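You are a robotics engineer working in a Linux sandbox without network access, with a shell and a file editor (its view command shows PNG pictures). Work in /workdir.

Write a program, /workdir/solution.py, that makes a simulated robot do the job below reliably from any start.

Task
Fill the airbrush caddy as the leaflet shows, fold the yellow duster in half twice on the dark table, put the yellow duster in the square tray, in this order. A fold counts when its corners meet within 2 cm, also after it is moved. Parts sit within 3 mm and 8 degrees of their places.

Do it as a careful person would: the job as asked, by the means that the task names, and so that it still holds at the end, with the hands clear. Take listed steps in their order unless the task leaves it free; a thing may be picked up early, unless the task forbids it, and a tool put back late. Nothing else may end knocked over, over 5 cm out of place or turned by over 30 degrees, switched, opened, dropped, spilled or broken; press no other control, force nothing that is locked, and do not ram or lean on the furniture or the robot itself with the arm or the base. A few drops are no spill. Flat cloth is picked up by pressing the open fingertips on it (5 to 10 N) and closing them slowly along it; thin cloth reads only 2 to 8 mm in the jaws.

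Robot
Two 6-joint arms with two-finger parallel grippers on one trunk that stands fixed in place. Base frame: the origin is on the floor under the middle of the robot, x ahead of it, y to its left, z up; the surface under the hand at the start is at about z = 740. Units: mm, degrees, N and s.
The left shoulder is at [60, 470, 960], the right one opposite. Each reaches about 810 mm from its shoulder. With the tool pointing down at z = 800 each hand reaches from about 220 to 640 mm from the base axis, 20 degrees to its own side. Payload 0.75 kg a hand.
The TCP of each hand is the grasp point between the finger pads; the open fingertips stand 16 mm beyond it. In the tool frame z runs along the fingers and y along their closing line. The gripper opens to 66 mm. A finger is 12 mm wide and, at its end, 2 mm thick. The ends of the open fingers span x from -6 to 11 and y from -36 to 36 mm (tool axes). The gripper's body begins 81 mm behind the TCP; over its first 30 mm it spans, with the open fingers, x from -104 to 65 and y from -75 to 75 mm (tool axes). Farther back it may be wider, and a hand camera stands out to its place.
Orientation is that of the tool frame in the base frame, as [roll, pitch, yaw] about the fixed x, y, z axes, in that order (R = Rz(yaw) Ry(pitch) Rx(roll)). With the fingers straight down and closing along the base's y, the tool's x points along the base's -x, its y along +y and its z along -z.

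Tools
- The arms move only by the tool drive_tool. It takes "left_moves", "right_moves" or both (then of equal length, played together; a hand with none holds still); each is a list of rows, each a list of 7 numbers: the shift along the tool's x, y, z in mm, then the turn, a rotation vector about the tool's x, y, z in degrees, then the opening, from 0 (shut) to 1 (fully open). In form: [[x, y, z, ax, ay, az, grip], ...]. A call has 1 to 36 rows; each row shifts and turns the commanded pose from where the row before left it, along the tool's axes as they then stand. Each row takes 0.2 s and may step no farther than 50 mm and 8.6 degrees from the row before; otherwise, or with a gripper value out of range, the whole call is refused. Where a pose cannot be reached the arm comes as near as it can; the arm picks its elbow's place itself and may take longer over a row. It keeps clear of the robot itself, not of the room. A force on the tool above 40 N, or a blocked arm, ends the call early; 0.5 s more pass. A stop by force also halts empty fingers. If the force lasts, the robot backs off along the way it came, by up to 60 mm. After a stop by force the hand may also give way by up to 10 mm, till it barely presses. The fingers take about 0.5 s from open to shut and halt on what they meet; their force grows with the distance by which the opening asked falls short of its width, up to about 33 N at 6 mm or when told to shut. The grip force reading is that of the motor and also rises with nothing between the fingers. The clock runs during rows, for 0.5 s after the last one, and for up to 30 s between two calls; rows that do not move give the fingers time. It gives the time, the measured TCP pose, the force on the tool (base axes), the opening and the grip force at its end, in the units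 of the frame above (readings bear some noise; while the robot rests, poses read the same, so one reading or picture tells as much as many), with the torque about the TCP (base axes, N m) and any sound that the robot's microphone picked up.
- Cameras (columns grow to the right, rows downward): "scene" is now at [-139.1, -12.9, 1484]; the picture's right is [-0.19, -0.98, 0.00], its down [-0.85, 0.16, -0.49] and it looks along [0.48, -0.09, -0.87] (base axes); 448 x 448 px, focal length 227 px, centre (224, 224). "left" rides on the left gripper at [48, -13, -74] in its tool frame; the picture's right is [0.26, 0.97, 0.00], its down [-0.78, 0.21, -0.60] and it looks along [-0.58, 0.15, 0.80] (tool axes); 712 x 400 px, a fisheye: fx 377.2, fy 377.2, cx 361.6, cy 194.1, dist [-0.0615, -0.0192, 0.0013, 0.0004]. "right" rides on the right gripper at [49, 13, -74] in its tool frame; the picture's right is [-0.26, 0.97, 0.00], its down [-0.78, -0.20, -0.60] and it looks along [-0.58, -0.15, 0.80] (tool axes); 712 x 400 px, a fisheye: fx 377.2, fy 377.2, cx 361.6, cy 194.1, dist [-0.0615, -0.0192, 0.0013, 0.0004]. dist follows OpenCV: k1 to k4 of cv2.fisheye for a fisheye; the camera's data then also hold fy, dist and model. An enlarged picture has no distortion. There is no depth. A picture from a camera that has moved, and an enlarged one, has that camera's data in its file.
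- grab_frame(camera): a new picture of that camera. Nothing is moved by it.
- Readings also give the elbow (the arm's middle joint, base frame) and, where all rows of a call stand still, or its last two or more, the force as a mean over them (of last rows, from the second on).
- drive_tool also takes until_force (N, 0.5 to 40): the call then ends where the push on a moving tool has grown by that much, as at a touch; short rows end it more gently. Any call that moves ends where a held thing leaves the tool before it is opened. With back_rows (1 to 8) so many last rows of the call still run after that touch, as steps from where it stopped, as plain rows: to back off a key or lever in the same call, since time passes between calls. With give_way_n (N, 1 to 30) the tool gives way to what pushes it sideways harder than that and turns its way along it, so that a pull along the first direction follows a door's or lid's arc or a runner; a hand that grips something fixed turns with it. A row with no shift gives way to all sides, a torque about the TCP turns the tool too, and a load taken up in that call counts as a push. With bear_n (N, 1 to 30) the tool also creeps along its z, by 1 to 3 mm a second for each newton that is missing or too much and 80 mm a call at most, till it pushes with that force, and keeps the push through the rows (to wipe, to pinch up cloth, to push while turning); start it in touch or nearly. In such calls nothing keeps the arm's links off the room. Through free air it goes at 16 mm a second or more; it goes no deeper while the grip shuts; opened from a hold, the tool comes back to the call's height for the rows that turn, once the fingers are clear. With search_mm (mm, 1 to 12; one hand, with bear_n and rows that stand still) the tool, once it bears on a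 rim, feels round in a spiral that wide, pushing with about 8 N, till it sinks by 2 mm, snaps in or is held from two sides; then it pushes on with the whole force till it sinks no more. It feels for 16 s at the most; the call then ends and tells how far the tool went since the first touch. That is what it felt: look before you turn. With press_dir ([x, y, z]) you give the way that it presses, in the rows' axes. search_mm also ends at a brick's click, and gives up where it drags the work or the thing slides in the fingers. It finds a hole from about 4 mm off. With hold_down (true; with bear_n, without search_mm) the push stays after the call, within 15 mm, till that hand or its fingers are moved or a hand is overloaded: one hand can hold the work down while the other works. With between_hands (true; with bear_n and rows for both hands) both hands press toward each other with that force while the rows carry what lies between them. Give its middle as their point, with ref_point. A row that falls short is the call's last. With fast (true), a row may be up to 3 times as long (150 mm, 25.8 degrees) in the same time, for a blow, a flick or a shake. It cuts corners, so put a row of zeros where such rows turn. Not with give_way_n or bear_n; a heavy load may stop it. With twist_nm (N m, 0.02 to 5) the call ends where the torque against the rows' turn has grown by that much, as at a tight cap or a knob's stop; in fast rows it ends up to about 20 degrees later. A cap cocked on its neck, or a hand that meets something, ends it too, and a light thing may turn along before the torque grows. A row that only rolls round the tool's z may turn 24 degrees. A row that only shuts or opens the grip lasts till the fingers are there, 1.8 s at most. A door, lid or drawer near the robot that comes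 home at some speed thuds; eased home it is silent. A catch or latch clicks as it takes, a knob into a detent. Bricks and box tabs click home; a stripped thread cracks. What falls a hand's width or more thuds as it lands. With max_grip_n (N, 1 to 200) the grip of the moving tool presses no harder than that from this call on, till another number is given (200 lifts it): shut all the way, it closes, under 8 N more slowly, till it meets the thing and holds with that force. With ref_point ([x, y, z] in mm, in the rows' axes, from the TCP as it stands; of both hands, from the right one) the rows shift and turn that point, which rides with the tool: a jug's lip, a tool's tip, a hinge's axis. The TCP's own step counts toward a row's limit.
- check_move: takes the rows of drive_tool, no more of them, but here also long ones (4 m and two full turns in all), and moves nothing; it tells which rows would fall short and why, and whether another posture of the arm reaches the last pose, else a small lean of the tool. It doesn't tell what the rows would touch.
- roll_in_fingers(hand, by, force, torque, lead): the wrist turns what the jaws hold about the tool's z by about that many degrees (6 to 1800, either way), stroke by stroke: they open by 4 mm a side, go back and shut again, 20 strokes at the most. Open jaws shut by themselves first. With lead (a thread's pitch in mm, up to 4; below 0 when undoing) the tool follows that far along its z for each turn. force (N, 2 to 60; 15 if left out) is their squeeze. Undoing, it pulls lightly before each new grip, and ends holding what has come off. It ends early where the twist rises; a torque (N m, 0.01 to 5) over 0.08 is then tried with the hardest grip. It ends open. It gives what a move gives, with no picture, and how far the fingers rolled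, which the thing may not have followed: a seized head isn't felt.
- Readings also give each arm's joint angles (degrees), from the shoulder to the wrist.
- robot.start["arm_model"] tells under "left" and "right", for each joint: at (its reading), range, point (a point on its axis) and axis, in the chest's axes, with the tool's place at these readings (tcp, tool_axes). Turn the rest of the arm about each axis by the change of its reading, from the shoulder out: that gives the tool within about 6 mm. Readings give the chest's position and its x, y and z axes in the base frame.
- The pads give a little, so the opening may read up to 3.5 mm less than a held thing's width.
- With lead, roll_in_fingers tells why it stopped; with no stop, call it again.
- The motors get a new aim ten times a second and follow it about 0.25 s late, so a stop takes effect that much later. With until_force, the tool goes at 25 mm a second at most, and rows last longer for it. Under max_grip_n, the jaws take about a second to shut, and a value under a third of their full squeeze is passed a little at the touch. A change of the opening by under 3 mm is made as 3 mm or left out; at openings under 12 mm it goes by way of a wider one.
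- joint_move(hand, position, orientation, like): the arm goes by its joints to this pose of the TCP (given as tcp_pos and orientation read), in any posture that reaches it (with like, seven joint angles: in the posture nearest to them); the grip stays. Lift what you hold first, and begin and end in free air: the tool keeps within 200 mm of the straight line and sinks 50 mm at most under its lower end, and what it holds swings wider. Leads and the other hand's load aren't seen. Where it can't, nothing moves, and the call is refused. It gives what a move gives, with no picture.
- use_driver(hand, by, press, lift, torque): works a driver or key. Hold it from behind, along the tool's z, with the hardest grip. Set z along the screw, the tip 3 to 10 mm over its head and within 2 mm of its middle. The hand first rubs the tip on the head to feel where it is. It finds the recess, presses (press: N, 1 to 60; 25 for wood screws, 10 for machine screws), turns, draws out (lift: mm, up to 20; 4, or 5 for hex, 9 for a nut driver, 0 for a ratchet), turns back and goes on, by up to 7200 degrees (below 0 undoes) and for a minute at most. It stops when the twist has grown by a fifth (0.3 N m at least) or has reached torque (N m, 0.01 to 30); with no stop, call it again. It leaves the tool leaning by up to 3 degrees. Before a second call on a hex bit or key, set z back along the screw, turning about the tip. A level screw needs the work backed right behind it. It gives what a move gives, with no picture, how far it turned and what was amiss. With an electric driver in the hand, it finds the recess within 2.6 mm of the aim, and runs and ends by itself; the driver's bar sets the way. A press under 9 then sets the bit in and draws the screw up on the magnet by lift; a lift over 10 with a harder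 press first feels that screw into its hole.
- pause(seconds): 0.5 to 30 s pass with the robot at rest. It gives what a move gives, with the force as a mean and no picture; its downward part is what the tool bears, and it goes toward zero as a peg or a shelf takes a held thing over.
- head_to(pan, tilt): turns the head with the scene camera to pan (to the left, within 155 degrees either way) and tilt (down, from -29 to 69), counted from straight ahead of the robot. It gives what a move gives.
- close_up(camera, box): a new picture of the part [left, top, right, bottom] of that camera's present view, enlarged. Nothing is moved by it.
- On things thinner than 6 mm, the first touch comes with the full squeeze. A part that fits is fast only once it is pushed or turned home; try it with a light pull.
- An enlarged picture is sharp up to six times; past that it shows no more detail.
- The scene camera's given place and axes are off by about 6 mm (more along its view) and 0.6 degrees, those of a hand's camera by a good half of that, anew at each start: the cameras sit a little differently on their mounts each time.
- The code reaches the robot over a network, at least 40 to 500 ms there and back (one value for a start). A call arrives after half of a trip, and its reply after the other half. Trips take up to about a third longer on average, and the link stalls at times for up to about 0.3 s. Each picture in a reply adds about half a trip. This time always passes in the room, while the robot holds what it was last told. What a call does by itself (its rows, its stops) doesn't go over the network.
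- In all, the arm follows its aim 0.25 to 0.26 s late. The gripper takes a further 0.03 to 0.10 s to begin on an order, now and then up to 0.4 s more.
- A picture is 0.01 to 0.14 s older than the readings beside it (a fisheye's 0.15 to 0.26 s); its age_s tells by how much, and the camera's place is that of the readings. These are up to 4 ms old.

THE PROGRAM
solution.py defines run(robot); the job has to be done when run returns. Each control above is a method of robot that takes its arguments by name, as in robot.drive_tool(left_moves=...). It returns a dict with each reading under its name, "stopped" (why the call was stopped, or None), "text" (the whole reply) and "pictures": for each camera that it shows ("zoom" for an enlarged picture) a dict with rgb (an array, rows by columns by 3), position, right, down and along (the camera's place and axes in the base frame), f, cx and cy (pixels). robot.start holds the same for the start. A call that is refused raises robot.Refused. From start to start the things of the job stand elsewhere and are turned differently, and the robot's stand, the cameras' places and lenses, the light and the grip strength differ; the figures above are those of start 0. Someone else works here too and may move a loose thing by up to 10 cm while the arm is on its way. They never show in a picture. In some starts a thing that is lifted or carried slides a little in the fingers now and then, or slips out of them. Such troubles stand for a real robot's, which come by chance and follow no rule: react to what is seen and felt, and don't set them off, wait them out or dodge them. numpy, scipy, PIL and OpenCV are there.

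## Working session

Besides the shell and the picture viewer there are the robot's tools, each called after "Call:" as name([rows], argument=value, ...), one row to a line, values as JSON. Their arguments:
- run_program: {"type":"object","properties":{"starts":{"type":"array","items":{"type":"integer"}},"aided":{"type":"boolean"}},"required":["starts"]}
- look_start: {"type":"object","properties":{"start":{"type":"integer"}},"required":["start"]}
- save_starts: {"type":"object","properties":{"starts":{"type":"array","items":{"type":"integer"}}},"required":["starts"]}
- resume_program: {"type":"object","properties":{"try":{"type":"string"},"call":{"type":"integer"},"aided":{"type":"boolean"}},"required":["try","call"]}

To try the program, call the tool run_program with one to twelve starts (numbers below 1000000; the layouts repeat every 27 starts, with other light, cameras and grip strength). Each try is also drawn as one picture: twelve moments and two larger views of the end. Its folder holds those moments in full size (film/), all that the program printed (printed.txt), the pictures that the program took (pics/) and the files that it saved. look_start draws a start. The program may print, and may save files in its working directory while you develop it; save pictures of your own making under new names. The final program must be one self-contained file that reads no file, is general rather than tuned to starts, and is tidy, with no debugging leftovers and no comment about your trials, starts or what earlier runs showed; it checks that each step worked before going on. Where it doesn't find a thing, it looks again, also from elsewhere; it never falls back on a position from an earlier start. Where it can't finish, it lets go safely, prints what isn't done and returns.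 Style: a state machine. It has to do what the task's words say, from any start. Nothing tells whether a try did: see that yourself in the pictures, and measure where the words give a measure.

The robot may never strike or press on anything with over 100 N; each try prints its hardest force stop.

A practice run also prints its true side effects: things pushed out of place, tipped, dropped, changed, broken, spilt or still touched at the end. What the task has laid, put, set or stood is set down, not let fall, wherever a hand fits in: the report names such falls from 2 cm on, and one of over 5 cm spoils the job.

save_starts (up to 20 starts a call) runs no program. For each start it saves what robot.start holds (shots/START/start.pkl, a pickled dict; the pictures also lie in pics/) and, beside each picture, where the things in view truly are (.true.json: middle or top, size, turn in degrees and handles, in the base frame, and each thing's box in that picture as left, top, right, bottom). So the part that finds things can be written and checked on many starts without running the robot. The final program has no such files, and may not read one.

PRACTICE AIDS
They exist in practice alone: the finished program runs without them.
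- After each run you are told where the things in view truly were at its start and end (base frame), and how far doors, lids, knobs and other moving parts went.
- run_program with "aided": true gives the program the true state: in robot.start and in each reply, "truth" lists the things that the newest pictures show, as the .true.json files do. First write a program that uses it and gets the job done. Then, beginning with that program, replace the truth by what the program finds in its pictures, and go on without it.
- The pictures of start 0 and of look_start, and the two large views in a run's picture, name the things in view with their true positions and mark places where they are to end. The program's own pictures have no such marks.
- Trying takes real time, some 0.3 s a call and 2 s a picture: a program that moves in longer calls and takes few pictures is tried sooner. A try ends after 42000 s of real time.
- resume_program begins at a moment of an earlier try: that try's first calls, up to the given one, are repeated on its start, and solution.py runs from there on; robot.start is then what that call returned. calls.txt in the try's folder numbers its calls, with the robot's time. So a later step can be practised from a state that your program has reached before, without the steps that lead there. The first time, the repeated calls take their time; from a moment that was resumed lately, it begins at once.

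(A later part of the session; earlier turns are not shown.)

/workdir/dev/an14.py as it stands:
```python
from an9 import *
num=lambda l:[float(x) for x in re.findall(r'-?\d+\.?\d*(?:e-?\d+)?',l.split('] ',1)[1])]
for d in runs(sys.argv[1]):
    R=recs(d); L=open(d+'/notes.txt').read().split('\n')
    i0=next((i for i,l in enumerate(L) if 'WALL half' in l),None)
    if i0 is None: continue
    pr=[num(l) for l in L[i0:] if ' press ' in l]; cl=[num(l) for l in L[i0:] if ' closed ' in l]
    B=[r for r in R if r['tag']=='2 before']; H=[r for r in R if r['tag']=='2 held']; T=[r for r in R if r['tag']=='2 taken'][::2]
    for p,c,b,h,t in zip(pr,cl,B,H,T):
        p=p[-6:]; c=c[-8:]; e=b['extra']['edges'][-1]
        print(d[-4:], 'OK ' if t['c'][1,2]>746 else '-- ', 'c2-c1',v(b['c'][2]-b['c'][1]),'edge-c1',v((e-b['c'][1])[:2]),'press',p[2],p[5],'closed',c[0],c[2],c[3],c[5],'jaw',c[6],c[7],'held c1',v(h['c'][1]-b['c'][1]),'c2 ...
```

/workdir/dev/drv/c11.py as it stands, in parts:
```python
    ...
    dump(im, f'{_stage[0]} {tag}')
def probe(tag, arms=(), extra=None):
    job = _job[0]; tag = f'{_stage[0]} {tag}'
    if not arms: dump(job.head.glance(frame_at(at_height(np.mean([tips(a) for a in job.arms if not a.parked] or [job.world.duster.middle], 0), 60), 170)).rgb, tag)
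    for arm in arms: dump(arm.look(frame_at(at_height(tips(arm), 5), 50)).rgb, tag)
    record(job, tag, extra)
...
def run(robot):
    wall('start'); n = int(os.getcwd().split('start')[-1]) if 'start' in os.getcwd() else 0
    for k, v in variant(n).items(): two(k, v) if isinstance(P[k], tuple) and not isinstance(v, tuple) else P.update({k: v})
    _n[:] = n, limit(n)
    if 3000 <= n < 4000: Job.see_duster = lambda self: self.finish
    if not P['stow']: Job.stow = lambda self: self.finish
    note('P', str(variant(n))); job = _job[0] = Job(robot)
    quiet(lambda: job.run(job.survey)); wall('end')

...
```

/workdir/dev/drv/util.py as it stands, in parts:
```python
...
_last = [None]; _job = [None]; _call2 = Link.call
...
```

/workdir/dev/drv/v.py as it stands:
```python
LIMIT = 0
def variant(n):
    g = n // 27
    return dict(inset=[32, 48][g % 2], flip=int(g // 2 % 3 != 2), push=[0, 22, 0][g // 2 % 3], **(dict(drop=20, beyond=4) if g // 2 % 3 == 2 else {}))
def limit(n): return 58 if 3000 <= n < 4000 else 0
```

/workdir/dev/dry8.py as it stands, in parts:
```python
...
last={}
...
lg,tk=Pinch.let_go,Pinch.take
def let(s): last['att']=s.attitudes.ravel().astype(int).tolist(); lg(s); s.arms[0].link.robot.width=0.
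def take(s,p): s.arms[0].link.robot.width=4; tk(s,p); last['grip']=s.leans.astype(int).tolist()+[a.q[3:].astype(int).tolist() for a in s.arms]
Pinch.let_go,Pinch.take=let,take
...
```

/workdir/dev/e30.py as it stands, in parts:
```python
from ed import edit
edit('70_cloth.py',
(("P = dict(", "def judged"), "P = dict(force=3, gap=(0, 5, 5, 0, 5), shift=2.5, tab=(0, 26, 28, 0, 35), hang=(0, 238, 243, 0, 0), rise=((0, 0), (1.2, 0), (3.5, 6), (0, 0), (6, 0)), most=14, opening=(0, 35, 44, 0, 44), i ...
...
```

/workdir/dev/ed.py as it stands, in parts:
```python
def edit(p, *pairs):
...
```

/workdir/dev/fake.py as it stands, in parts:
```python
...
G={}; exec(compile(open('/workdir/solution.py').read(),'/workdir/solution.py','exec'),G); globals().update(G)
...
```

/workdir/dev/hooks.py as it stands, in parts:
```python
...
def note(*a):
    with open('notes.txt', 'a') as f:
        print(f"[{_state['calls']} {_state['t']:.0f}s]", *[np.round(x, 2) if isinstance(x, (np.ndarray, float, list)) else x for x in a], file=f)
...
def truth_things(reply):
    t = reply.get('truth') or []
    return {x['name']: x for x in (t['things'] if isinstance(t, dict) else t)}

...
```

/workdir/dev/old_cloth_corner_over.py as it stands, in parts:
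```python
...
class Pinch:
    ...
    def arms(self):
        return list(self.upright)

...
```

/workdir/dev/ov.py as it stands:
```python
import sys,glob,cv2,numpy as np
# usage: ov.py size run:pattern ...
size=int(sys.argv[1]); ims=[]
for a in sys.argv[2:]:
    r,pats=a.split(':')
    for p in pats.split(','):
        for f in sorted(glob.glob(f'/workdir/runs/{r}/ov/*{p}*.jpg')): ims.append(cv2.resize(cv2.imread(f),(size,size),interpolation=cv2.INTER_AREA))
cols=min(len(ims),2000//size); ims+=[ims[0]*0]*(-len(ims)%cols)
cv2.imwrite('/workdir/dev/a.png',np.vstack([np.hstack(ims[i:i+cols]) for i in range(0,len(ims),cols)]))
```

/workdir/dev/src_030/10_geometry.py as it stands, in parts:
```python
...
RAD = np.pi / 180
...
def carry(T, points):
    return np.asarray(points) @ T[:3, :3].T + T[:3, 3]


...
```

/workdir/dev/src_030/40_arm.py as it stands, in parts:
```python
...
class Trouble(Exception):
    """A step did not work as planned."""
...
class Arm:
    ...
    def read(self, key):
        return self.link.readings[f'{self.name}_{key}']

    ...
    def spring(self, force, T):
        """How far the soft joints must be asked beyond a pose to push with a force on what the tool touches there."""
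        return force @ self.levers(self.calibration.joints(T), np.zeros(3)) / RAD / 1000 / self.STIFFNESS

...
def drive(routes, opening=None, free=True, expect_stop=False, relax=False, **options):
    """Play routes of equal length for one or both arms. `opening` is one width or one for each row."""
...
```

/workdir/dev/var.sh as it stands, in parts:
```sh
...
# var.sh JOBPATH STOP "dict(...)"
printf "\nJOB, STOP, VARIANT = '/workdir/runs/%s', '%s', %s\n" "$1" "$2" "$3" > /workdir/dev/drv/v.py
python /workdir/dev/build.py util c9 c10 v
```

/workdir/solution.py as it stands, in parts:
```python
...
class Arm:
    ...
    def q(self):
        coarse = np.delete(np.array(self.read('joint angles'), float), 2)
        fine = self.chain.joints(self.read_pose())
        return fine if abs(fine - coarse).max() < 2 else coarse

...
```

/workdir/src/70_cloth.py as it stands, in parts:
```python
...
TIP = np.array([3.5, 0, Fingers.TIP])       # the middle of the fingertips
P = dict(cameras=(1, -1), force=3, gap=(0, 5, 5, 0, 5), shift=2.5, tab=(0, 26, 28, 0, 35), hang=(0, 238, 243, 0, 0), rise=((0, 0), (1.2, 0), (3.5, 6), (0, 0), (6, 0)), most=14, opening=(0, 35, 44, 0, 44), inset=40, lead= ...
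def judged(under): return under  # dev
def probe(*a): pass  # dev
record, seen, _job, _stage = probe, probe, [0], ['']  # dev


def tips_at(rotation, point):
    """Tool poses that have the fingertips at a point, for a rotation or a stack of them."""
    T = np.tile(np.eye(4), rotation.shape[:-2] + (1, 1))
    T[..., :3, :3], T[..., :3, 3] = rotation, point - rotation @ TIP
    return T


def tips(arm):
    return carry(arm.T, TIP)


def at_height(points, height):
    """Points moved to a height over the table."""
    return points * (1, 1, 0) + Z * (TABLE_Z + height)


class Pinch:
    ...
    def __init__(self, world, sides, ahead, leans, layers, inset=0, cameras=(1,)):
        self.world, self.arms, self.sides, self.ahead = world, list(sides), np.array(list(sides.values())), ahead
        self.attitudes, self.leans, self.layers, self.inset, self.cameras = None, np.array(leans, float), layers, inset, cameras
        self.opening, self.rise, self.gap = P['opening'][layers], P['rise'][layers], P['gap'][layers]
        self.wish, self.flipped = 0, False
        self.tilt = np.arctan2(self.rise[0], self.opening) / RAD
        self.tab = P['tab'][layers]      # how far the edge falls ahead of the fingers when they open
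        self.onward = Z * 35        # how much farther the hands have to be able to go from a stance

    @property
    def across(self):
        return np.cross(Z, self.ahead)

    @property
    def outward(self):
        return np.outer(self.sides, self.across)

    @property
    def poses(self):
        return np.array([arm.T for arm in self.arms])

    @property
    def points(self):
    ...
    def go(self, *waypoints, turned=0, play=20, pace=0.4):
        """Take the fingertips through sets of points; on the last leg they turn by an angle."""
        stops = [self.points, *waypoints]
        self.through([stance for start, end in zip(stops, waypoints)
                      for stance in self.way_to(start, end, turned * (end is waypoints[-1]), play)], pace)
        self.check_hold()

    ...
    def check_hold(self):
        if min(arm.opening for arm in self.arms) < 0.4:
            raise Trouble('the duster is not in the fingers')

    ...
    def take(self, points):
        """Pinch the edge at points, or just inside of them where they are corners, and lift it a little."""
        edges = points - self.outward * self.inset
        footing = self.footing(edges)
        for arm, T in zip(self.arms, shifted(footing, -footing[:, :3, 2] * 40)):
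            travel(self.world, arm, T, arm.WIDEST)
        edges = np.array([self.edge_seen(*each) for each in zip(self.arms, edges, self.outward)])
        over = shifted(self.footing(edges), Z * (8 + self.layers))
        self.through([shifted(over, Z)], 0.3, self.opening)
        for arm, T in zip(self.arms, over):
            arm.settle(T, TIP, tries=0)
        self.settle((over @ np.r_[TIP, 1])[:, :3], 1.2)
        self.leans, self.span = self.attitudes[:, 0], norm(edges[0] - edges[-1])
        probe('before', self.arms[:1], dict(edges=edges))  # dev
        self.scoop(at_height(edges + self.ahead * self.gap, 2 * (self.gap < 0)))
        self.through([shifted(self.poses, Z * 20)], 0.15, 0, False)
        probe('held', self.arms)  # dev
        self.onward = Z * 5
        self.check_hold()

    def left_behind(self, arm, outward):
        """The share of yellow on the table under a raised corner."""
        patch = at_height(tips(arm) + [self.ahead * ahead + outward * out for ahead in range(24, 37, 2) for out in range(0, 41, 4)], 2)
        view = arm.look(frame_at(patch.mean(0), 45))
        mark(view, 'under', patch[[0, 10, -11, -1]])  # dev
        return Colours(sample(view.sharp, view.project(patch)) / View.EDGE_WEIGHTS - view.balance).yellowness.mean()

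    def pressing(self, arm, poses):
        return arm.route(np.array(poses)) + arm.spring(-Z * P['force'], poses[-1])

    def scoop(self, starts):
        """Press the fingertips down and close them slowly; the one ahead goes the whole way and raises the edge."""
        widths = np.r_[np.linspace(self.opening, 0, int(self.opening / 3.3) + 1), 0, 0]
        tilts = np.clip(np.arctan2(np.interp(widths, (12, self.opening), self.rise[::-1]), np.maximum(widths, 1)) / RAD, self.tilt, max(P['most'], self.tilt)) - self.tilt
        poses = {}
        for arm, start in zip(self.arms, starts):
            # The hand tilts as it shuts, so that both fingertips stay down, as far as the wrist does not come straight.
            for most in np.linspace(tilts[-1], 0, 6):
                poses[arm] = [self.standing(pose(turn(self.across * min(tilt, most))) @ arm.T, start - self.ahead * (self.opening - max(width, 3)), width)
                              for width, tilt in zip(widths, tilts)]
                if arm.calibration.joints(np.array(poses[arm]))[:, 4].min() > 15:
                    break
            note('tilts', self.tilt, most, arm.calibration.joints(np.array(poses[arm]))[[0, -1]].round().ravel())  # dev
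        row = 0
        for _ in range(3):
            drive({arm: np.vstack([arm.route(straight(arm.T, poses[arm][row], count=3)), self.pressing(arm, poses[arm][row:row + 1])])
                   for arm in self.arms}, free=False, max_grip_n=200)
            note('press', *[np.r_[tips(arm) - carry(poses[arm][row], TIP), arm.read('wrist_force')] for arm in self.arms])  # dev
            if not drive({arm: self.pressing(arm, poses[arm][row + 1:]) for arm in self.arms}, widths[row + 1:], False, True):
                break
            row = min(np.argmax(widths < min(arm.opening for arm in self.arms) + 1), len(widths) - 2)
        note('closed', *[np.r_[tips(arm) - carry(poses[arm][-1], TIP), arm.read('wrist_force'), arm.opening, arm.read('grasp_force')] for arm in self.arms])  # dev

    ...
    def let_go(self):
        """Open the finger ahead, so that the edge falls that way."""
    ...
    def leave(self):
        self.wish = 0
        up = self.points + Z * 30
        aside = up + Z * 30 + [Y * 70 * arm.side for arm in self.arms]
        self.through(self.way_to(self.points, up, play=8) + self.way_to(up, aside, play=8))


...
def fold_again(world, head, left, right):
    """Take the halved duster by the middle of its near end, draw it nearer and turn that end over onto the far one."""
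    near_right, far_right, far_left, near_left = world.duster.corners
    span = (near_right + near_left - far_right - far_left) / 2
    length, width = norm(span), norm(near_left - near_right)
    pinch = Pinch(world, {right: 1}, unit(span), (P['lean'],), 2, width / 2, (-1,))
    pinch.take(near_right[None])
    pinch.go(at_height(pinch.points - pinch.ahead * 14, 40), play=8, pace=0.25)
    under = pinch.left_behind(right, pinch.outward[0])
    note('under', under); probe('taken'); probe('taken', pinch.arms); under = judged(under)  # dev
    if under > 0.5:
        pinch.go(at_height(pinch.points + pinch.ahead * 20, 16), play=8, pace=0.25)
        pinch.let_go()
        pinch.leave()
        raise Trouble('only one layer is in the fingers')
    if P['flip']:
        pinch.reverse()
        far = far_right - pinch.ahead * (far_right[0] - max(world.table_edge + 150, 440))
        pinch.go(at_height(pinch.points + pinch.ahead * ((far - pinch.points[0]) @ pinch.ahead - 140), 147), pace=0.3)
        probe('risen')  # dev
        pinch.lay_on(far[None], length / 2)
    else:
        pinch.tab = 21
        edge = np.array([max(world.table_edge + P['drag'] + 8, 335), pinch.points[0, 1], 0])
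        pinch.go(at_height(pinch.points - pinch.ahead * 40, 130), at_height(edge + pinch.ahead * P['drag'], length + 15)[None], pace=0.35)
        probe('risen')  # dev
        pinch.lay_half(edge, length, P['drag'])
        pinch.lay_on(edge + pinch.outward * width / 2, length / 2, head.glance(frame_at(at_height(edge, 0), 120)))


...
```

```bash
cd /workdir/dev; sed -i "s/T=\[r for r in R if r\['tag'\]=='2 taken'\]\[::2\]/T=[b for a,b in zip(R,R[1:]) if b['tag']=='2 taken' and a['tag']!='2 taken']/" an14.py; for r in 026 028; do python an14.py $r | cut -c1-170; grep "^P = " ../runs/${r}_start*/solution.py | head -1 | cut -d: -f2- | cut -c1-420; done
```

```text
1381 OK  c2-c1 (1,-4,12) edge-c1 (1,-114) press -1.51 6.1 closed -4.85 -0.89 0.0 9.8 jaw 0.0 7.6 held c1 (21,-4,18) c2 (16,2,14) c0 (-10,4,0) 2.8
1413 OK  c2-c1 (5,-48,3) edge-c1 (-4,-94) press -2.4 7.4 closed -1.03 -0.3 -0.3 8.5 jaw 3.7 24.3 held c1 (30,-2,14) c2 (-6,-9,17) c0 (-19,6,0) 3.4
1443 OK  c2-c1 (-1,-8,12) edge-c1 (-5,-111) press -0.46 15.7 closed -4.14 0.09 -1.2 13.4 jaw 2.6 32.9 held c1 (21,1,22) c2 (24,8,5) c0 (4,6,0) 1.6
1463 --  c2-c1 (2,5,12) edge-c1 (-0,-98) press -1.38 9.1 closed -4.03 0.34 2.9 5.8 jaw 1.8 27.4 held c1 (10,-4,0) c2 (21,3,12) c0 (8,1,0) 1.6
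1463 --  c2-c1 (-3,13,10) edge-c1 (0,-94) press -1.5 11.9 closed -3.47 -0.25 2.7 6.2 jaw 1.7 32.7 held c1 (10,-3,0) c2 (25,-1,15) c0 (7,1,0) 1.6
1463 --  c2-c1 (-2,18,16) edge-c1 (6,-91) press -1.4 7.2 closed -1.8 0.6 -0.5 7.8 jaw 2.6 21.1 held c1 (2,-7,0) c2 (23,4,9) c0 (0,3,0) 2.5
1463 --  c2-c1 (-2,26,15) edge-c1 (7,-77) press -1.45 10.8 closed -3.11 -0.4 -4.4 16.1 jaw 7.7 26.0 held c1 (2,3,1) c2 (19,6,14) c0 (1,2,0) 2.5
1522 OK  c2-c1 (0,-12,11) edge-c1 (4,-94) press 0.44 14.8 closed -3.31 0.47 1.6 7.5 jaw 2.1 32.8 held c1 (21,-9,20) c2 (19,-3,10) c0 (-11,18,0) 2.1
1547 OK  c2-c1 (1,-15,12) edge-c1 (-0,-93) press -0.9 12.1 closed -1.84 0.07 2.8 3.5 jaw 2.8 15.2 held c1 (19,-6,13) c2 (15,1,17) c0 (-10,16,0) 2.2
1582 OK  c2-c1 (3,3,13) edge-c1 (-3,-97) press -1.49 8.2 closed -1.03 -0.22 3.7 9.6 jaw 2.0 17.0 held c1 (24,-2,19) c2 (27,3,12) c0 (11,2,0) 1.8
1658 --  c2-c1 (1,-6,11) edge-c1 (-1,-115) press -1.1 13.3 closed -3.55 -0.16 1.8 7.7 jaw 2.0 18.5 held c1 (5,-6,0) c2 (20,2,1) c0 (2,6,0) 1.8
1658 --  c2-c1 (-4,2,-1) edge-c1 (7,-102) press -1.08 11.0 closed -14.98 -1.3 -7.0 13.8 jaw 7.8 13.5 held c1 (-22,-12,-28) c2 (0,-7,0) c0 (-35,-15,0) 4.3
P = dict(force=3, gap=(0, 5, 5, 0, 5), shift=0.5, rise=((0, 0), (1.2, 0), (3, 6), (0, 0), (6, 0)), most=14, opening=(0, 35, 37, 0, 44), inset=(0, 13, 18, 0, 0), lead=(0, 14, 27, 0, 0), beyond=(0, -4, 3, 0, 0), stretch=4, drop=9, push=0, room=36, tow=42, cameras=1, stow=1)  # dev
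2009 --  c2-c1 (0,12,2) edge-c1 (1,15) press -1.39 10.6 closed -15.77 -0.96 -11.6 16.8 jaw 4.6 6.1 held c1 (4,6,0) c2 (17,-4,12) c0 (0,0,0) 0.7
2009 --  c2-c1 (0,1,2) edge-c1 (-0,15) press -0.92 13.0 closed -1.75 0.2 2.2 7.9 jaw 2.0 25.8 held c1 (6,0,0) c2 (22,-1,12) c0 (1,-7,0) 2.0
2009 OK  c2-c1 (-3,3,1) edge-c1 (-1,15) press -1.32 10.8 closed -3.16 -0.16 3.1 6.8 jaw 4.2 4.8 held c1 (20,4,16) c2 (22,2,17) c0 (2,-6,0) 2.6
2051 OK  c2-c1 (2,19,2) edge-c1 (1,15) press -1.5 14.0 closed -6.1 -0.54 -0.5 4.7 jaw 2.8 12.4 held c1 (31,4,19) c2 (26,10,35) c0 (3,-5,0) 2.8
2057 OK  c2-c1 (4,14,2) edge-c1 (2,12) press -1.22 9.7 closed 0.93 -0.27 1.1 6.6 jaw 2.4 25.8 held c1 (33,11,26) c2 (31,2,16) c0 (-10,-8,0) 2.2
2086 OK  c2-c1 (1,9,2) edge-c1 (-0,14) press -2.36 13.2 closed -6.85 -0.9 -1.7 3.2 jaw 2.5 21.6 held c1 (27,5,28) c2 (27,5,18) c0 (6,0,0) 2.2
2114 OK  c2-c1 (1,23,2) edge-c1 (2,12) press -0.6 13.4 closed -4.84 -0.29 -2.1 17.7 jaw 2.2 23.1 held c1 (20,3,18) c2 (-7,5,22) c0 (-15,4,0) 2.2
2145 OK  c2-c1 (3,14,2) edge-c1 (2,12) press -1.17 10.9 closed -2.02 -0.13 2.9 3.5 jaw 1.7 27.1 held c1 (26,5,25) c2 (15,11,22) c0 (-11,-3,0) 1.7
2176 --  c2-c1 (2,11,2) edge-c1 (1,15) press -1.97 12.0 closed -18.57 -2.15 -12.5 18.8 jaw 1.7 15.4 held c1 (3,16,0) c2 (12,-1,28) c0 (-1,28,0) 1.7
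2176 --  c2-c1 (-4,-2,3) edge-c1 (-6,14) press -1.68 9.3 closed -1.9 -0.73 -0.1 12.0 jaw 4.0 8.6 held c1 (2,6,3) c2 (23,-2,22) c0 (1,13,0) 1.7
2176 OK  c2-c1 (0,-9,0) edge-c1 (-3,5) press -0.76 8.2 closed 0.43 -0.39 -2.4 15.7 jaw 2.3 10.9 held c1 (25,6,27) c2 (22,5,40) c0 (-18,-33,0) 2.3
2205 OK  c2-c1 (6,14,2) edge-c1 (1,16) press -1.12 9.9 closed -8.28 -1.1 -5.1 17.2 jaw 1.8 33.2 held c1 (21,2,20) c2 (15,-8,18) c0 (7,10,0) 1.8
2237 OK  c2-c1 (5,13,2) edge-c1 (3,14) press -1.11 12.5 closed -5.03 -0.16 2.0 4.7 jaw 1.8 25.5 held c1 (31,13,19) c2 (27,21,26) c0 (-4,-3,0) 1.8
2266 OK  c2-c1 (7,9,2) edge-c1 (3,13) press -1.38 12.5 closed -2.65 2.22 1.0 6.6 jaw 2.0 28.2 held c1 (34,6,27) c2 (27,2,22) c0 (11,18,0) 2.0
P = dict(force=3, gap=(0, 5, 5, 0, 5), shift=0.5, rise=((0, 0), (1.2, 0), (3.5, 6), (0, 0), (6, 0)), most=14, opening=(0, 35, 37, 0, 44), inset=(0, 13, 16, 0, 0), lead=(0, 14, 20, 0, 0), beyond=(0, -4, -1, 0, 0), stretch=4, drop=(0, 12, 12, 0, 0), rows=3, room=36, tow=42, leans=(40, -4), drag=40, stow=1)  # dev
```

```bash
cd /workdir/runs; for r in 012 013 014 015 016 017 018 019 020 021 022 023 024 025 027; do d=$(ls -d ${r}_start* 2>/dev/null | head -1); [ -n "$d" ] && echo "== $r $(ls -d ${r}_start* | wc -l)" && grep -A3 "^def variant" $d/solution.py | grep -v "^def limit\|^def variant\|^$\|g = n" | cut -c1-330; [ -n "$d" ] && grep "^P = " $d/solution.py | cut -c1-260; done; grep -n "176" ../src/*.py | cut -c1-200
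```

```text
== 012 1
P = dict(opening=34, bite=20, side=10, force=7, rise=125, beyond=0, back=-10, stroke=20, rows=8, scoop=0, low=6, two_bite=26, two_beyond=0)  # dev
== 013 1
P = dict(opening=34, bite=20, side=10, force=7, rise=125, beyond=0, back=-10, stroke=20, rows=8, scoop=0, low=6, two_bite=26, two_beyond=0)  # dev
== 014 1
P = dict(opening=34, bite=20, side=10, force=7, rise=125, beyond=0, back=-10, stroke=20, rows=8, scoop=0, low=6, two_bite=26, two_beyond=0)  # dev
== 015 6
P = dict(opening=30, two_opening=36, inset=30, force=2, rows=10, lean=0, stroke=15, bite=24, tilt=8, stow_opening=32, drag=50, two_off=0)  # dev
== 016 9
P = dict(force=2, rows=10, stroke=12)  # dev
== 017 12
P = dict(force=2, rows=10, stroke=12)  # dev
== 018 12
P = dict(force=2, gap=5, opening=40, tilt=8, last_tilt=8, share=1, snap=0, stroke=15, release=14)  # dev
== 019 12
P = dict(force=3, gap=5, opening=(0, 38, 44, 0, 48), tilt=(0, 1, 4, 0, 8), inset=(0, 13, 17, 0, 0), short=(0, 8, 8, 0, 8), follow=1, sweep=1, flip=False, stow=1)  # dev
== 020 12
P = dict(force=3, gap=5, opening=(0, 36, 36, 0, 44), tilt=(0, 1, 4, 0, 8), inset=(0, 13, 18, 0, 0), slope=0.62, stretch=4, drop=9, iron=-3, pat=0, share=0.5, tow=42)  # dev
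== 021 12
P = dict(force=3, gap=5, opening=(0, 35, 39, 0, 44), tilt=(0, 2, 8, 0, 8), inset=(0, 13, 18, 0, 0), lead=(0, 10, 27, 0, 0), beyond=(0, -4, 3, 0, 0), stretch=4, drop=9, iron=-3, wedge=(0, 1, 1), room=36, tow=42, retry=3.2, cameras=-1)  # dev
== 022 1
P = dict(force=3, gap=(0, 5, 5, 0, 5), roll=(0, 0, 0, 0, 0), most=22, opening=(0, 35, 39, 0, 44), tilt=(0, 2, 8, 0, 8), inset=(0, 13, 18, 0, 0), lead=(0, 10, 27, 0, 0), beyond=(0, -4, 3, 0, 0), stretch=4, drop=9, iron=-3, wedge=(0, 1, 1), room=36, tow=42, retr
== 023 12
    return dict(gap=[-3, -5][g % 2], opening=[32, 37][g // 2 % 2], inset=[17, 23][g // 4 % 2])
P = dict(force=3, gap=(0, 5, -3, 0, 5), shift=3, roll=(0, 0, 0, 0, 0), most=22, opening=(0, 35, 34, 0, 44), tilt=(0, 2, 1, 0, 8), inset=(0, 13, 20, 0, 0), lead=(0, 14, 27, 0, 0), beyond=(0, -4, 3, 0, 0), stretch=4, drop=9, iron=-3, wedge=(0, 1, 1), room=36, to
== 024 2
P = dict(force=3, gap=(0, 5, -3, 0, 5), shift=3, roll=(0, 0, 0, 0, 0), most=22, opening=(0, 35, 34, 0, 44), tilt=(0, 2, 1, 0, 8), inset=(0, 13, 20, 0, 0), lead=(0, 14, 27, 0, 0), beyond=(0, -4, 3, 0, 0), stretch=4, drop=9, iron=-3, wedge=(0, 1, 1), room=36, to
== 025 2
P = dict(force=3, gap=(0, 5, -3, 0, 5), shift=3, roll=(0, 0, 0, 0, 0), most=22, opening=(0, 35, 34, 0, 44), tilt=(0, 2, 1, 0, 8), inset=(0, 13, 20, 0, 0), lead=(0, 14, 27, 0, 0), beyond=(0, -4, 3, 0, 0), stretch=4, drop=9, iron=-3, wedge=(0, 1, 1), room=36, to
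== 027 12
    return dict(rise=((0, 0), (1.2, 0), [(3, 4.5), (3, 6.5), (4, 6), (2, 5)][g % 4], (0, 0), (6, 0)), push=[0, 10][g // 4 % 2], drop=[9, 14][g // 8 % 2], stow=0)
P = dict(force=3, gap=(0, 5, 5, 0, 5), shift=0.5, rise=((0, 0), (1.2, 0), (3, 6), (0, 0), (6, 0)), most=14, opening=(0, 35, 37, 0, 44), inset=(0, 13, 18, 0, 0), lead=(0, 14, 27, 0, 0), beyond=(0, -4, 3, 0, 0), stretch=4, drop=9, push=0, room=36, tow=42, camera
../src/50_plan.py:21:                      Thing('robot', Block((-500, -2000, 0), (176, 2000, 890)), np.eye(4))]
```

```bash
cd /workdir/dev; for d in ../runs/030_*; do echo $(basename $d) $(( ${d##*start} % 27 )) $(grep WALL $d/notes.txt | sed 's/.*WALL//' | head -4| tr '\n' ' '); done; python ov.py 400 030_start2613:1_turned,1_half_down,1_seen_at_40,_044_c_half 030_start2630:1_turned,1_half_down,1_seen_at_40 030_start2797:1_turned,1_half_down,1_seen_at_40; grep -h "corner \(left\|right\)" ../runs/030_start{2613,2630,2797,2818}/notes.txt | cut -c1-100
```

```text
030_start2613 21 start 08:24:27 flat 08:32:17 half 08:39:30 half 08:41:38
030_start2630 11 start 08:24:29 flat 08:36:18 half 08:44:49 half 08:47:17
030_start2672 26 start 08:24:28 flat 08:32:45 half 08:41:04 half 08:43:20
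030_start2678 5 start 08:24:26 flat 08:32:55 half 08:40:07 half 08:42:20
030_start2707 7 start 08:24:47 flat 08:34:31 half 08:41:12 half 08:43:05
030_start2735 8 start 08:24:28 flat 08:35:00 half 08:43:14 half 08:45:29
030_start2766 12 start 08:24:51 flat 08:33:50 half 08:41:07 half 08:43:04
030_start2797 16 start 08:24:29 flat 08:35:03 half 08:42:46 half 08:44:56
030_start2818 10 start 08:24:50 flat 08:36:40 half 08:45:10 half 08:47:34
030_start2854 19 start 08:24:51 flat 08:35:53 half 08:42:28 half 08:44:18
030_start2887 25 start 08:24:50 flat 08:34:24 half 08:41:20 half 08:43:18
030_start2907 18 start 08:24:50 flat 08:34:41 half 08:42:47 half 08:45:00
[91 217s] corner left [ 295.26 -146.37  741.  ] [ 2.63 13.63  0.  ]
[91 217s] corner right [ 553.32 -147.96  741.  ] [ 1.96 12.04  0.  ]
[93 220s] corner left [ 295.26 -144.37  741.  ] [0. 2. 0.]
[94 220s] corner right [ 554.69 -150.33  741.  ] [ 1.37 -2.37  0.  ]
[137 344s] corner left [ 354.41 -137.18  741.  ] [5.04 7.04 0.  ]
[137 344s] corner right [ 612.07 -132.18  741.  ] [ 3.96 12.04  0.  ]
[139 348s] corner left [ 354.41 -130.18  741.  ] [0. 7. 0.]
[140 348s] corner right [ 612.44 -138.55  741.  ] [ 0.37 -6.37  0.  ]
[124 308s] corner left [ 321.42 -159.96  741.  ] [7.04 0.04 0.  ]
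[124 308s] corner right [ 580.05 -146.96  741.  ] [ 7.96 13.04  0.  ]
[126 311s] corner left [ 321.42 -159.96  741.  ] [0. 0. 0.]
[127 311s] corner right [ 580.42 -150.33  741.  ] [ 0.37 -3.37  0.  ]
[133 348s] corner left [ 358.57 -145.96  741.  ] [ 0.29 14.04  0.  ]
[133 348s] corner right [ 616.99 -150.96  741.  ] [0.96 9.04 0.  ]
[135 352s] corner left [ 358.57 -141.96  741.  ] [0. 4. 0.]
[136 352s] corner right [ 615.36 -157.33  741.  ] [-1.63 -6.37  0.  ]
```

View /workdir/dev/a.png

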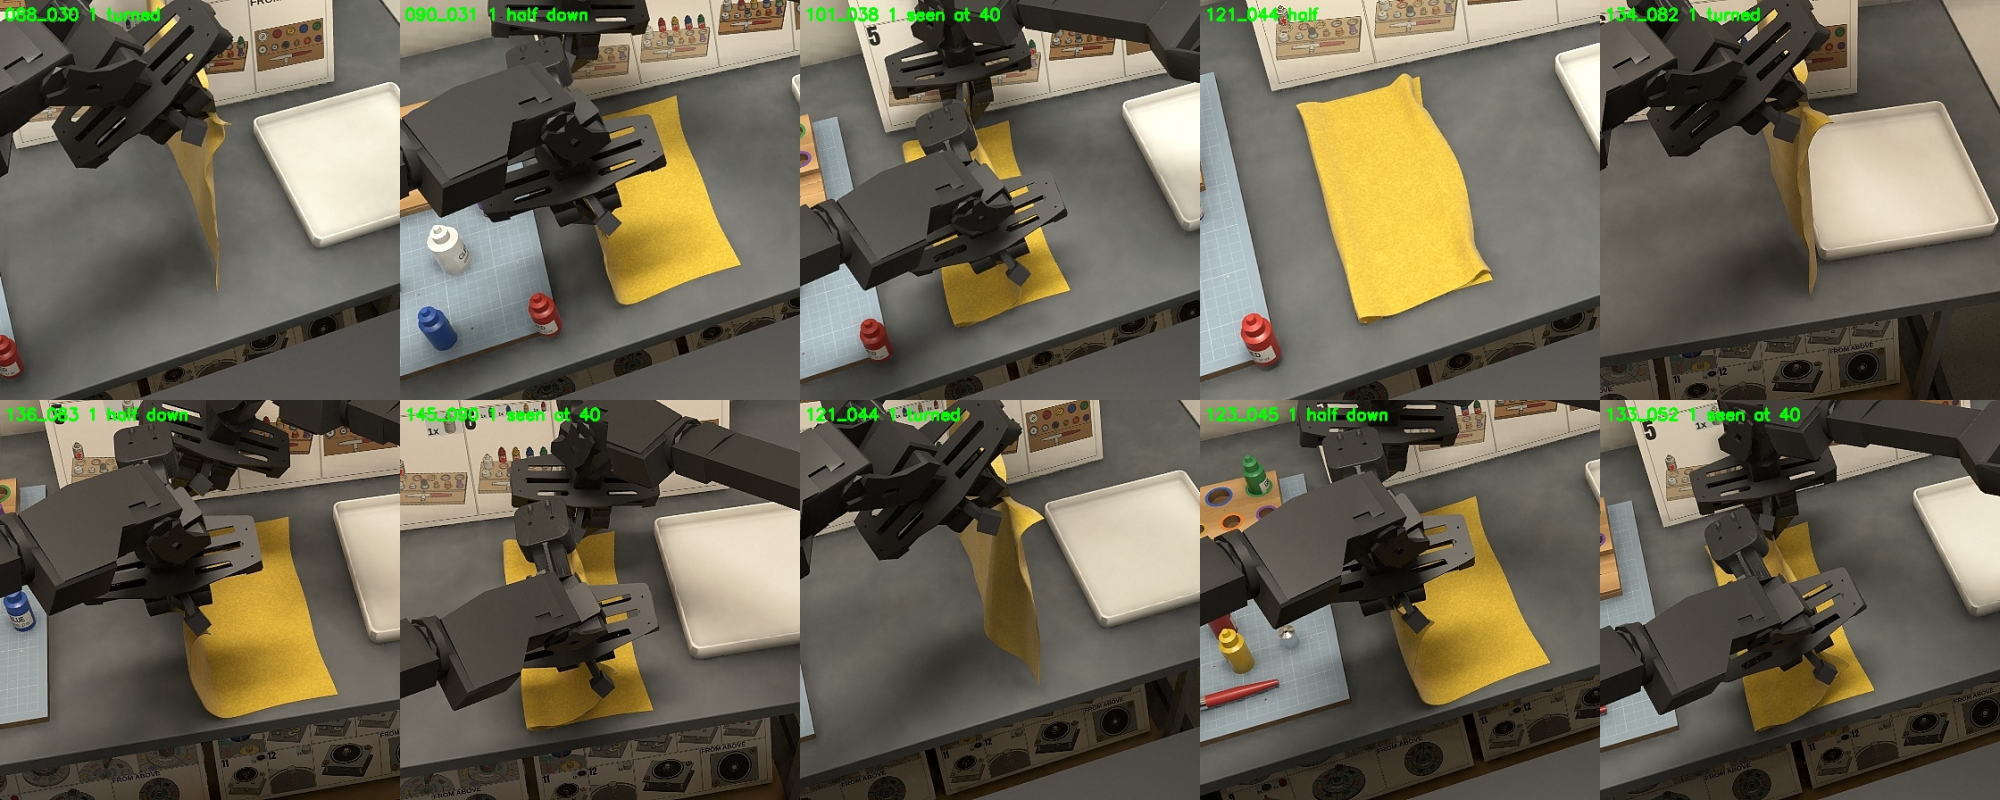

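```bash
cd /workdir/dev; cat > e31.py <<'EOF'
from ed import edit
edit('70_cloth.py',
("shift=2.5,", "shift=0.5, tries=8,"),
("def probe(*a): pass  # dev", "def probe(*a): pass  # dev\ndef vary(*a): pass  # dev"),
("        self.tilt = np.arctan2(self.rise[0], self.opening) / RAD\n", "        self.force, self.share, self.most, self.pauses = P['force'], 1, P['most'], ()\n"),
("    @property\n    def across(self):", "    @property\n    def tilt(self):\n        return np.arctan2(self.rise[0], self.opening) / RAD\n\n    @property\n    def across(self):"),
("arm.spring(-Z * P['force'], poses[-1])", "arm.spring(-Z * self.force, poses[-1])"),
("max(P['most'], self.tilt)", "max(self.most, self.tilt)"),
("start - self.ahead * (self.opening - max(width, 3)), width)", "start - self.ahead * self.share * (self.opening - max(width, 3)), width)"),
("            if not drive({arm: self.pressing(arm, poses[arm][row + 1:])", """            for pause in self.pauses if row == 0 else ():  # dev
                end = np.argmax(widths < pause)  # dev
                drive({arm: self.pressing(arm, poses[arm][row + 1:end + 1]) for arm in self.arms}, widths[row + 1:end + 1], False, True); row = end  # dev
                note('paused', *[np.r_[tips(arm) - carry(poses[arm][row], TIP), arm.read('wrist_force'), arm.opening, arm.read('grasp_force')] for arm in self.arms])  # dev
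                probe(f'paused {pause}', self.arms, None, 30)  # dev
            if not drive({arm: self.pressing(arm, poses[arm][row + 1:])"""),
("        probe('before', self.arms[:1], dict(edges=edges))  # dev\n", "        record(_job[0], f'{_stage[0]} before', dict(edges=edges, set=dict(force=self.force, share=self.share, rise=self.rise, opening=self.opening, most=self.most, lean=self.leans[0], inset=self.inset)))  # dev\n"),
("        probe('held', self.arms)  # dev\n        self.onward = Z * 5\n        self.check_hold()\n", "        self.onward = Z * 5\n        self.check_hold()\n        return edges\n"),
("for ahead in range(24, 37, 2) for out in range(0, 41, 4)]", "for ahead in range(16, 25, 2) for out in range(-6, 1, 2)]"),
("patch[[0, 10, -11, -1]]", "patch[[0, 3, -4, -1]]"),
(("    pinch.take(near_right[None])\n", "    if P['flip']:"),
'''    corner = near_right[None]
    for attempt in range(P['tries']):
        vary(pinch, attempt, corner, width)  # dev
        corner = pinch.take(corner) + pinch.outward * pinch.inset
        taken = pinch.points
        pinch.go(at_height(taken - pinch.ahead * 22, 50), play=8, pace=0.25)
        under = pinch.left_behind(right, pinch.outward[0])
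        note('under', under); record(_job[0], '2 taken', dict(under=under)); under = judged(under)  # dev
        if under < 0.5:
            break
        pinch.go(at_height(taken + pinch.ahead * 6, 18), play=8, pace=0.25)
        corner = pinch.points + pinch.ahead * 26 + pinch.outward * pinch.inset
        pinch.let_go()
    else:
        pinch.leave()
        P['stow'] = 0; _job[0].failures['fold_again'] = 9  # dev
        raise Trouble('only one layer is in the fingers')
'''))
s=open('/workdir/dev/drv/v.py').read()
i=s.index("    return dict(inset"); j=s.index("def limit")
s=s[:i]+"    return dict(inset=44, pure=g % 2, tries=[9, 22][g % 2], flip=int(g // 2 % 6 != 5), push=[0, 22][g // 2 % 2])\n"+s[j:]
s=s.replace("def probe(tag, arms=(), extra=None):","def probe(tag, arms=(), extra=None, size=85):").replace("at_height(tips(arm), 5), 85)","at_height(tips(arm), 5), size)")
s=s.replace("if isinstance(P[k], tuple)","if isinstance(P.get(k), tuple)")
s=s[:s.index("def judged(under):")]+'''def judged(under):
    t = truth_things(_last[0]).get('yellow duster')
    if P['pure']: return 1
    if not t: return under
    c = np.array(t['own_corners']); c = c[np.argsort(c[:, 0])[:2]]; note('JUDGED', under, c[:, 2])
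    return float(c[:, 2].min() < 748)
def vary(pinch, attempt, corner, width):
    rng = np.random.default_rng(_n[0] * 100 + attempt); pick = lambda *a: a[rng.integers(len(a))]
    pinch.force, pinch.share, pinch.opening = pick(4, 9, 9, 15), pick(1, 0.5, 0), pick(44, 56)
    pinch.rise = pick((2, 2), (3.2, 3.2), (3.5, 6), (4.5, 4.5)); pinch.most = 14
    pinch.leans = np.array([pick(0., -8.)]); pinch.attitudes = None; pinch.onward = Z * 35
    if corner[0, 0] < _job[0].world.table_edge + 12: pinch.share = 1
    pinch.pauses = (pinch.opening - 13, pinch.opening - 26) if P['pure'] and attempt < 3 else ()
    if P['pure']: pinch.inset = (width / 2, width - 35, 35)[attempt % 3]
'''
open('/workdir/dev/drv/v.py','w').write(s)
EOF
python e31.py; cd ..; python dev/build.py util c11 v; cd dev; cat > /tmp/x.py <<'EOF'
G['P']['pure']=1; G['P']['tries']=3; cnt=[0]
def J(u):
    cnt[0]+=1; return cnt[0]%3!=0
G['judged']=J
class JJ: 
    world=type('W',(),dict(table_edge=0)); failures={}
G['_job'][0]=JJ
EOF
timeout 560 python dry8.py "$(cat /tmp/x.py)" 0,5,8,10,18; python -c "
print([27*(113+i)+l for i,l in enumerate([21,26,5,12,7,25,18,8,16,19,11,10])])"; grep -n "def limit" drv/v.py
```

```text
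2911 lines
[3072, 3104, 3110, 3144, 3166, 3211, 3231, 3248, 3283, 3313, 3332, 3358]
5:def limit(n): return 58 if 3000 <= n < 4000 else 0Traceback (most recent call last):
  File "/workdir/dev/e31.py", line 44, in <module>
    s=s[:s.index("def judged(under):")]+'''def judged(under):
         ~~~~~~~^^^^^^^^^^^^^^^^^^^^^^
ValueError: substring not found
Traceback (most recent call last):
  File "/workdir/dev/dry8.py", line 42, in <module>
    job.run(job.see_duster)
    ~~~~~~~^^^^^^^^^^^^^^^^
  File "/workdir/solution.py", line 2519, in run
    state = state()
  File "/workdir/solution.py", line 2710, in fold_again
    fold_again(self.world, self.head, *self.arms)
    ~~~~~~~~~~^^^^^^^^^^^^^^^^^^^^^^^^^^^^^^^^^^^
  File "/workdir/solution.py", line 2452, in fold_again
    corner = pinch.take(corner) + pinch.outward * pinch.inset
             ~~~~~~~~~~~~~~~~~~~^~~~~~~~~~~~~~~~~~~~~~~~~~~~~
TypeError: unsupported operand type(s) for +: 'NoneType' and 'float'
```

```bash
cd /workdir/dev; grep -n "def judged" drv/*.py; python - <<'EOF'
src=open('e31.py').read()
part=src[src.index("s=open('/workdir/dev/drv/v.py').read()"):]
v=open('drv/v.py').read(); c=open('drv/c11.py').read()
i=v.index("def limit"); print(repr(v[i:i+120])); print('probe' in v, 'def probe' in c, 'def judged' in c, 'def run' in c)
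EOF
wc -l drv/v.py drv/c11.py drv/util.py; cat drv/v.py; cat build.py | head -40
```

```text
drv/c11.py:45:def judged(under):
'def limit(n): return 58 if 3000 <= n < 4000 else 0\n'
False True True True
   5 drv/v.py
  49 drv/c11.py
  37 drv/util.py
  91 total
LIMIT = 0
def variant(n):
    g = n // 27
    return dict(inset=[32, 48][g % 2], flip=int(g // 2 % 3 != 2), push=[0, 22, 0][g // 2 % 3], **(dict(drop=20, beyond=4) if g // 2 % 3 == 2 else {}))
def limit(n): return 58 if 3000 <= n < 4000 else 0
import glob,sys,re
src=''.join(open(f).read() for f in sorted(glob.glob('/workdir/src/*.py')))
if len(sys.argv)>1:
    src+=open('/workdir/dev/hooks.py').read()+''.join(open(f'/workdir/dev/drv/{a}.py').read() for a in sys.argv[1:])
else:
    src=''.join(l for l in src.splitlines(True) if not l.rstrip().endswith('# dev'))
compile(src,'solution.py','exec'); open('/workdir/solution.py','w').write(src); print(len(src.splitlines()),'lines')
```

```bash
cd /workdir/dev; cat > drv/v.py <<'EOF'
LIMIT = 0
def variant(n):
    g = n // 27
    return dict(inset=44, pure=g % 2, tries=[9, 24][g % 2], flip=int(g // 2 % 6 != 5), push=[0, 22][g // 2 % 2])
def limit(n): return 58 if 3000 <= n < 4000 else 0
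def judged(under):
    t = truth_things(_last[0]).get('yellow duster')
    if P['pure']: return 1
    if not t: return under
    c = np.array(t['own_corners']); c = c[np.argsort(c[:, 0])[:2]]; note('JUDGED', under, c[:, 2])
    return float(c[:, 2].min() < 748)
def vary(pinch, attempt, corner, width):
    rng = np.random.default_rng(_n[0] * 100 + attempt); pick = lambda *a: a[rng.integers(len(a))]
    pinch.force, pinch.share, pinch.opening = pick(4, 9, 9, 15), pick(1, 0.5, 0), pick(44, 56)
    pinch.rise = pick((2, 2), (3.2, 3.2), (3.5, 6), (4.5, 4.5)); pinch.most = 14
    pinch.leans = np.array([pick(0., -8.)]); pinch.attitudes = None; pinch.onward = Z * 35
    if corner[0, 0] < _job[0].world.table_edge + 14: pinch.share = 1
    pinch.pauses = (pinch.opening - 13, pinch.opening - 26) if P['pure'] and attempt < 3 else ()
    if P['pure']: pinch.inset = (width / 2, width - 35, 35)[attempt % 3]
EOF
python - <<'EOF'
s=open('drv/c11.py').read()
s=s[:s.index("def judged(under):")]
for a,b in [("def probe(tag, arms=(), extra=None):","def probe(tag, arms=(), extra=None, size=85):"),("at_height(tips(arm), 5), 50)","at_height(tips(arm), 5), size)"),("if isinstance(P[k], tuple)","if isinstance(P.get(k), tuple)")]:
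    assert s.count(a)==1,a; s=s.replace(a,b)
open('drv/c11.py','w').write(s)
s=open('dry8.py').read()
a="tk(s,p); last['grip']=s.leans.astype(int).tolist()+[a.q[3:].astype(int).tolist() for a in s.arms]"
assert a in s; s=s.replace(a,"e="+a+"; return e")
s=s.replace("    job.run(job.see_duster)","    G['_job'][0]=job; G['_n'][0]=n; job.run(job.see_duster)")
open('dry8.py','w').write(s)
EOF
cd ..; python dev/build.py util c11 v; cd dev; cat > /tmp/x.py <<'EOF'
G['P']['pure']=1; G['P']['tries']=12; cnt=[0]
def J(u):
    cnt[0]+=1; return cnt[0]%9!=0
G['judged']=J
EOF
timeout 560 python dry8.py "$(cat /tmp/x.py)" 0,5,8,10,18; python -c "
print([27*(150+i)+l for i,l in enumerate([21,26,5,12,7,25,18,8,16,19,11,10])])"; grep -c "def judged" ../solution.py;  grep "def judged\|def vary" -n ../solution.py
```

```text
2920 lines
FAIL the hands do not reach the duster fold_again2452 take20 take2296 footing2270 stance2221
0 (422, -174) [20,0,[11,46,-35],[-2,32,132]][24,-20,4,0] v[-19,180,162] | FAIL the hands do not reach the duster fold_again2452 take20 take2296 footing2270 stance2221 | [0,[-24,30,169]][0,0] v[232,274,174,230] | [0,[-9,45,152]][0,0] vNone 267 6
FAIL the hands do not reach the duster fold_again2454 go2249 way_to2242 stance2221
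5 (522, -24) [20,4,[21,40,-63],[-4,60,140]][28,-24,16,4] v[-20,176,160] | FAIL the hands do not reach the duster fold_again2454 go2249 way_to2242 stance2221 | [0,[-15,45,154]][0,0] v[229,273] | [0,[-7,51,144]][0,0] vNone 207 6
FAIL the hands do not reach the duster fold_again2454 go2249 way_to2242 stance2221
8 (522, 26) [16,4,[17,40,-64],[-4,67,143]][24,-12,20,8] v[-23,176,182] | FAIL the hands do not reach the duster fold_again2454 go2249 way_to2242 stance2221 | [0,[-15,45,151]][0,0] v[232,273,177,232] | [0,[-7,58,147]][0,0] vNone 256 7
10 (522, -124) [20,4,[14,51,-48],[-5,49,132]][28,-28,12,4] v[-21,176,160] | [-8,[-8,34,144]][12,16] v[244,104,182] | [0,[-7,50,144]][0,0] vNone 222 7
18 (422, 27) [16,4,[19,28,-58],[-4,57,153]][20,-4,8,4] v[-22,176,155] | [-8,[8,20,121]][8,20] v[244,292,182,232,276,182,232,273,179,-167,125] | [0,[-8,52,154]][0,0] vNone 407 11
[4071, 4103, 4109, 4143, 4165, 4210, 4230, 4247, 4282, 4312, 4331, 4357]
2
2136:def judged(under): return under  # dev
2138:def vary(*a): pass  # dev
2907:def judged(under):
2913:def vary(pinch, attempt, corner, width):
```

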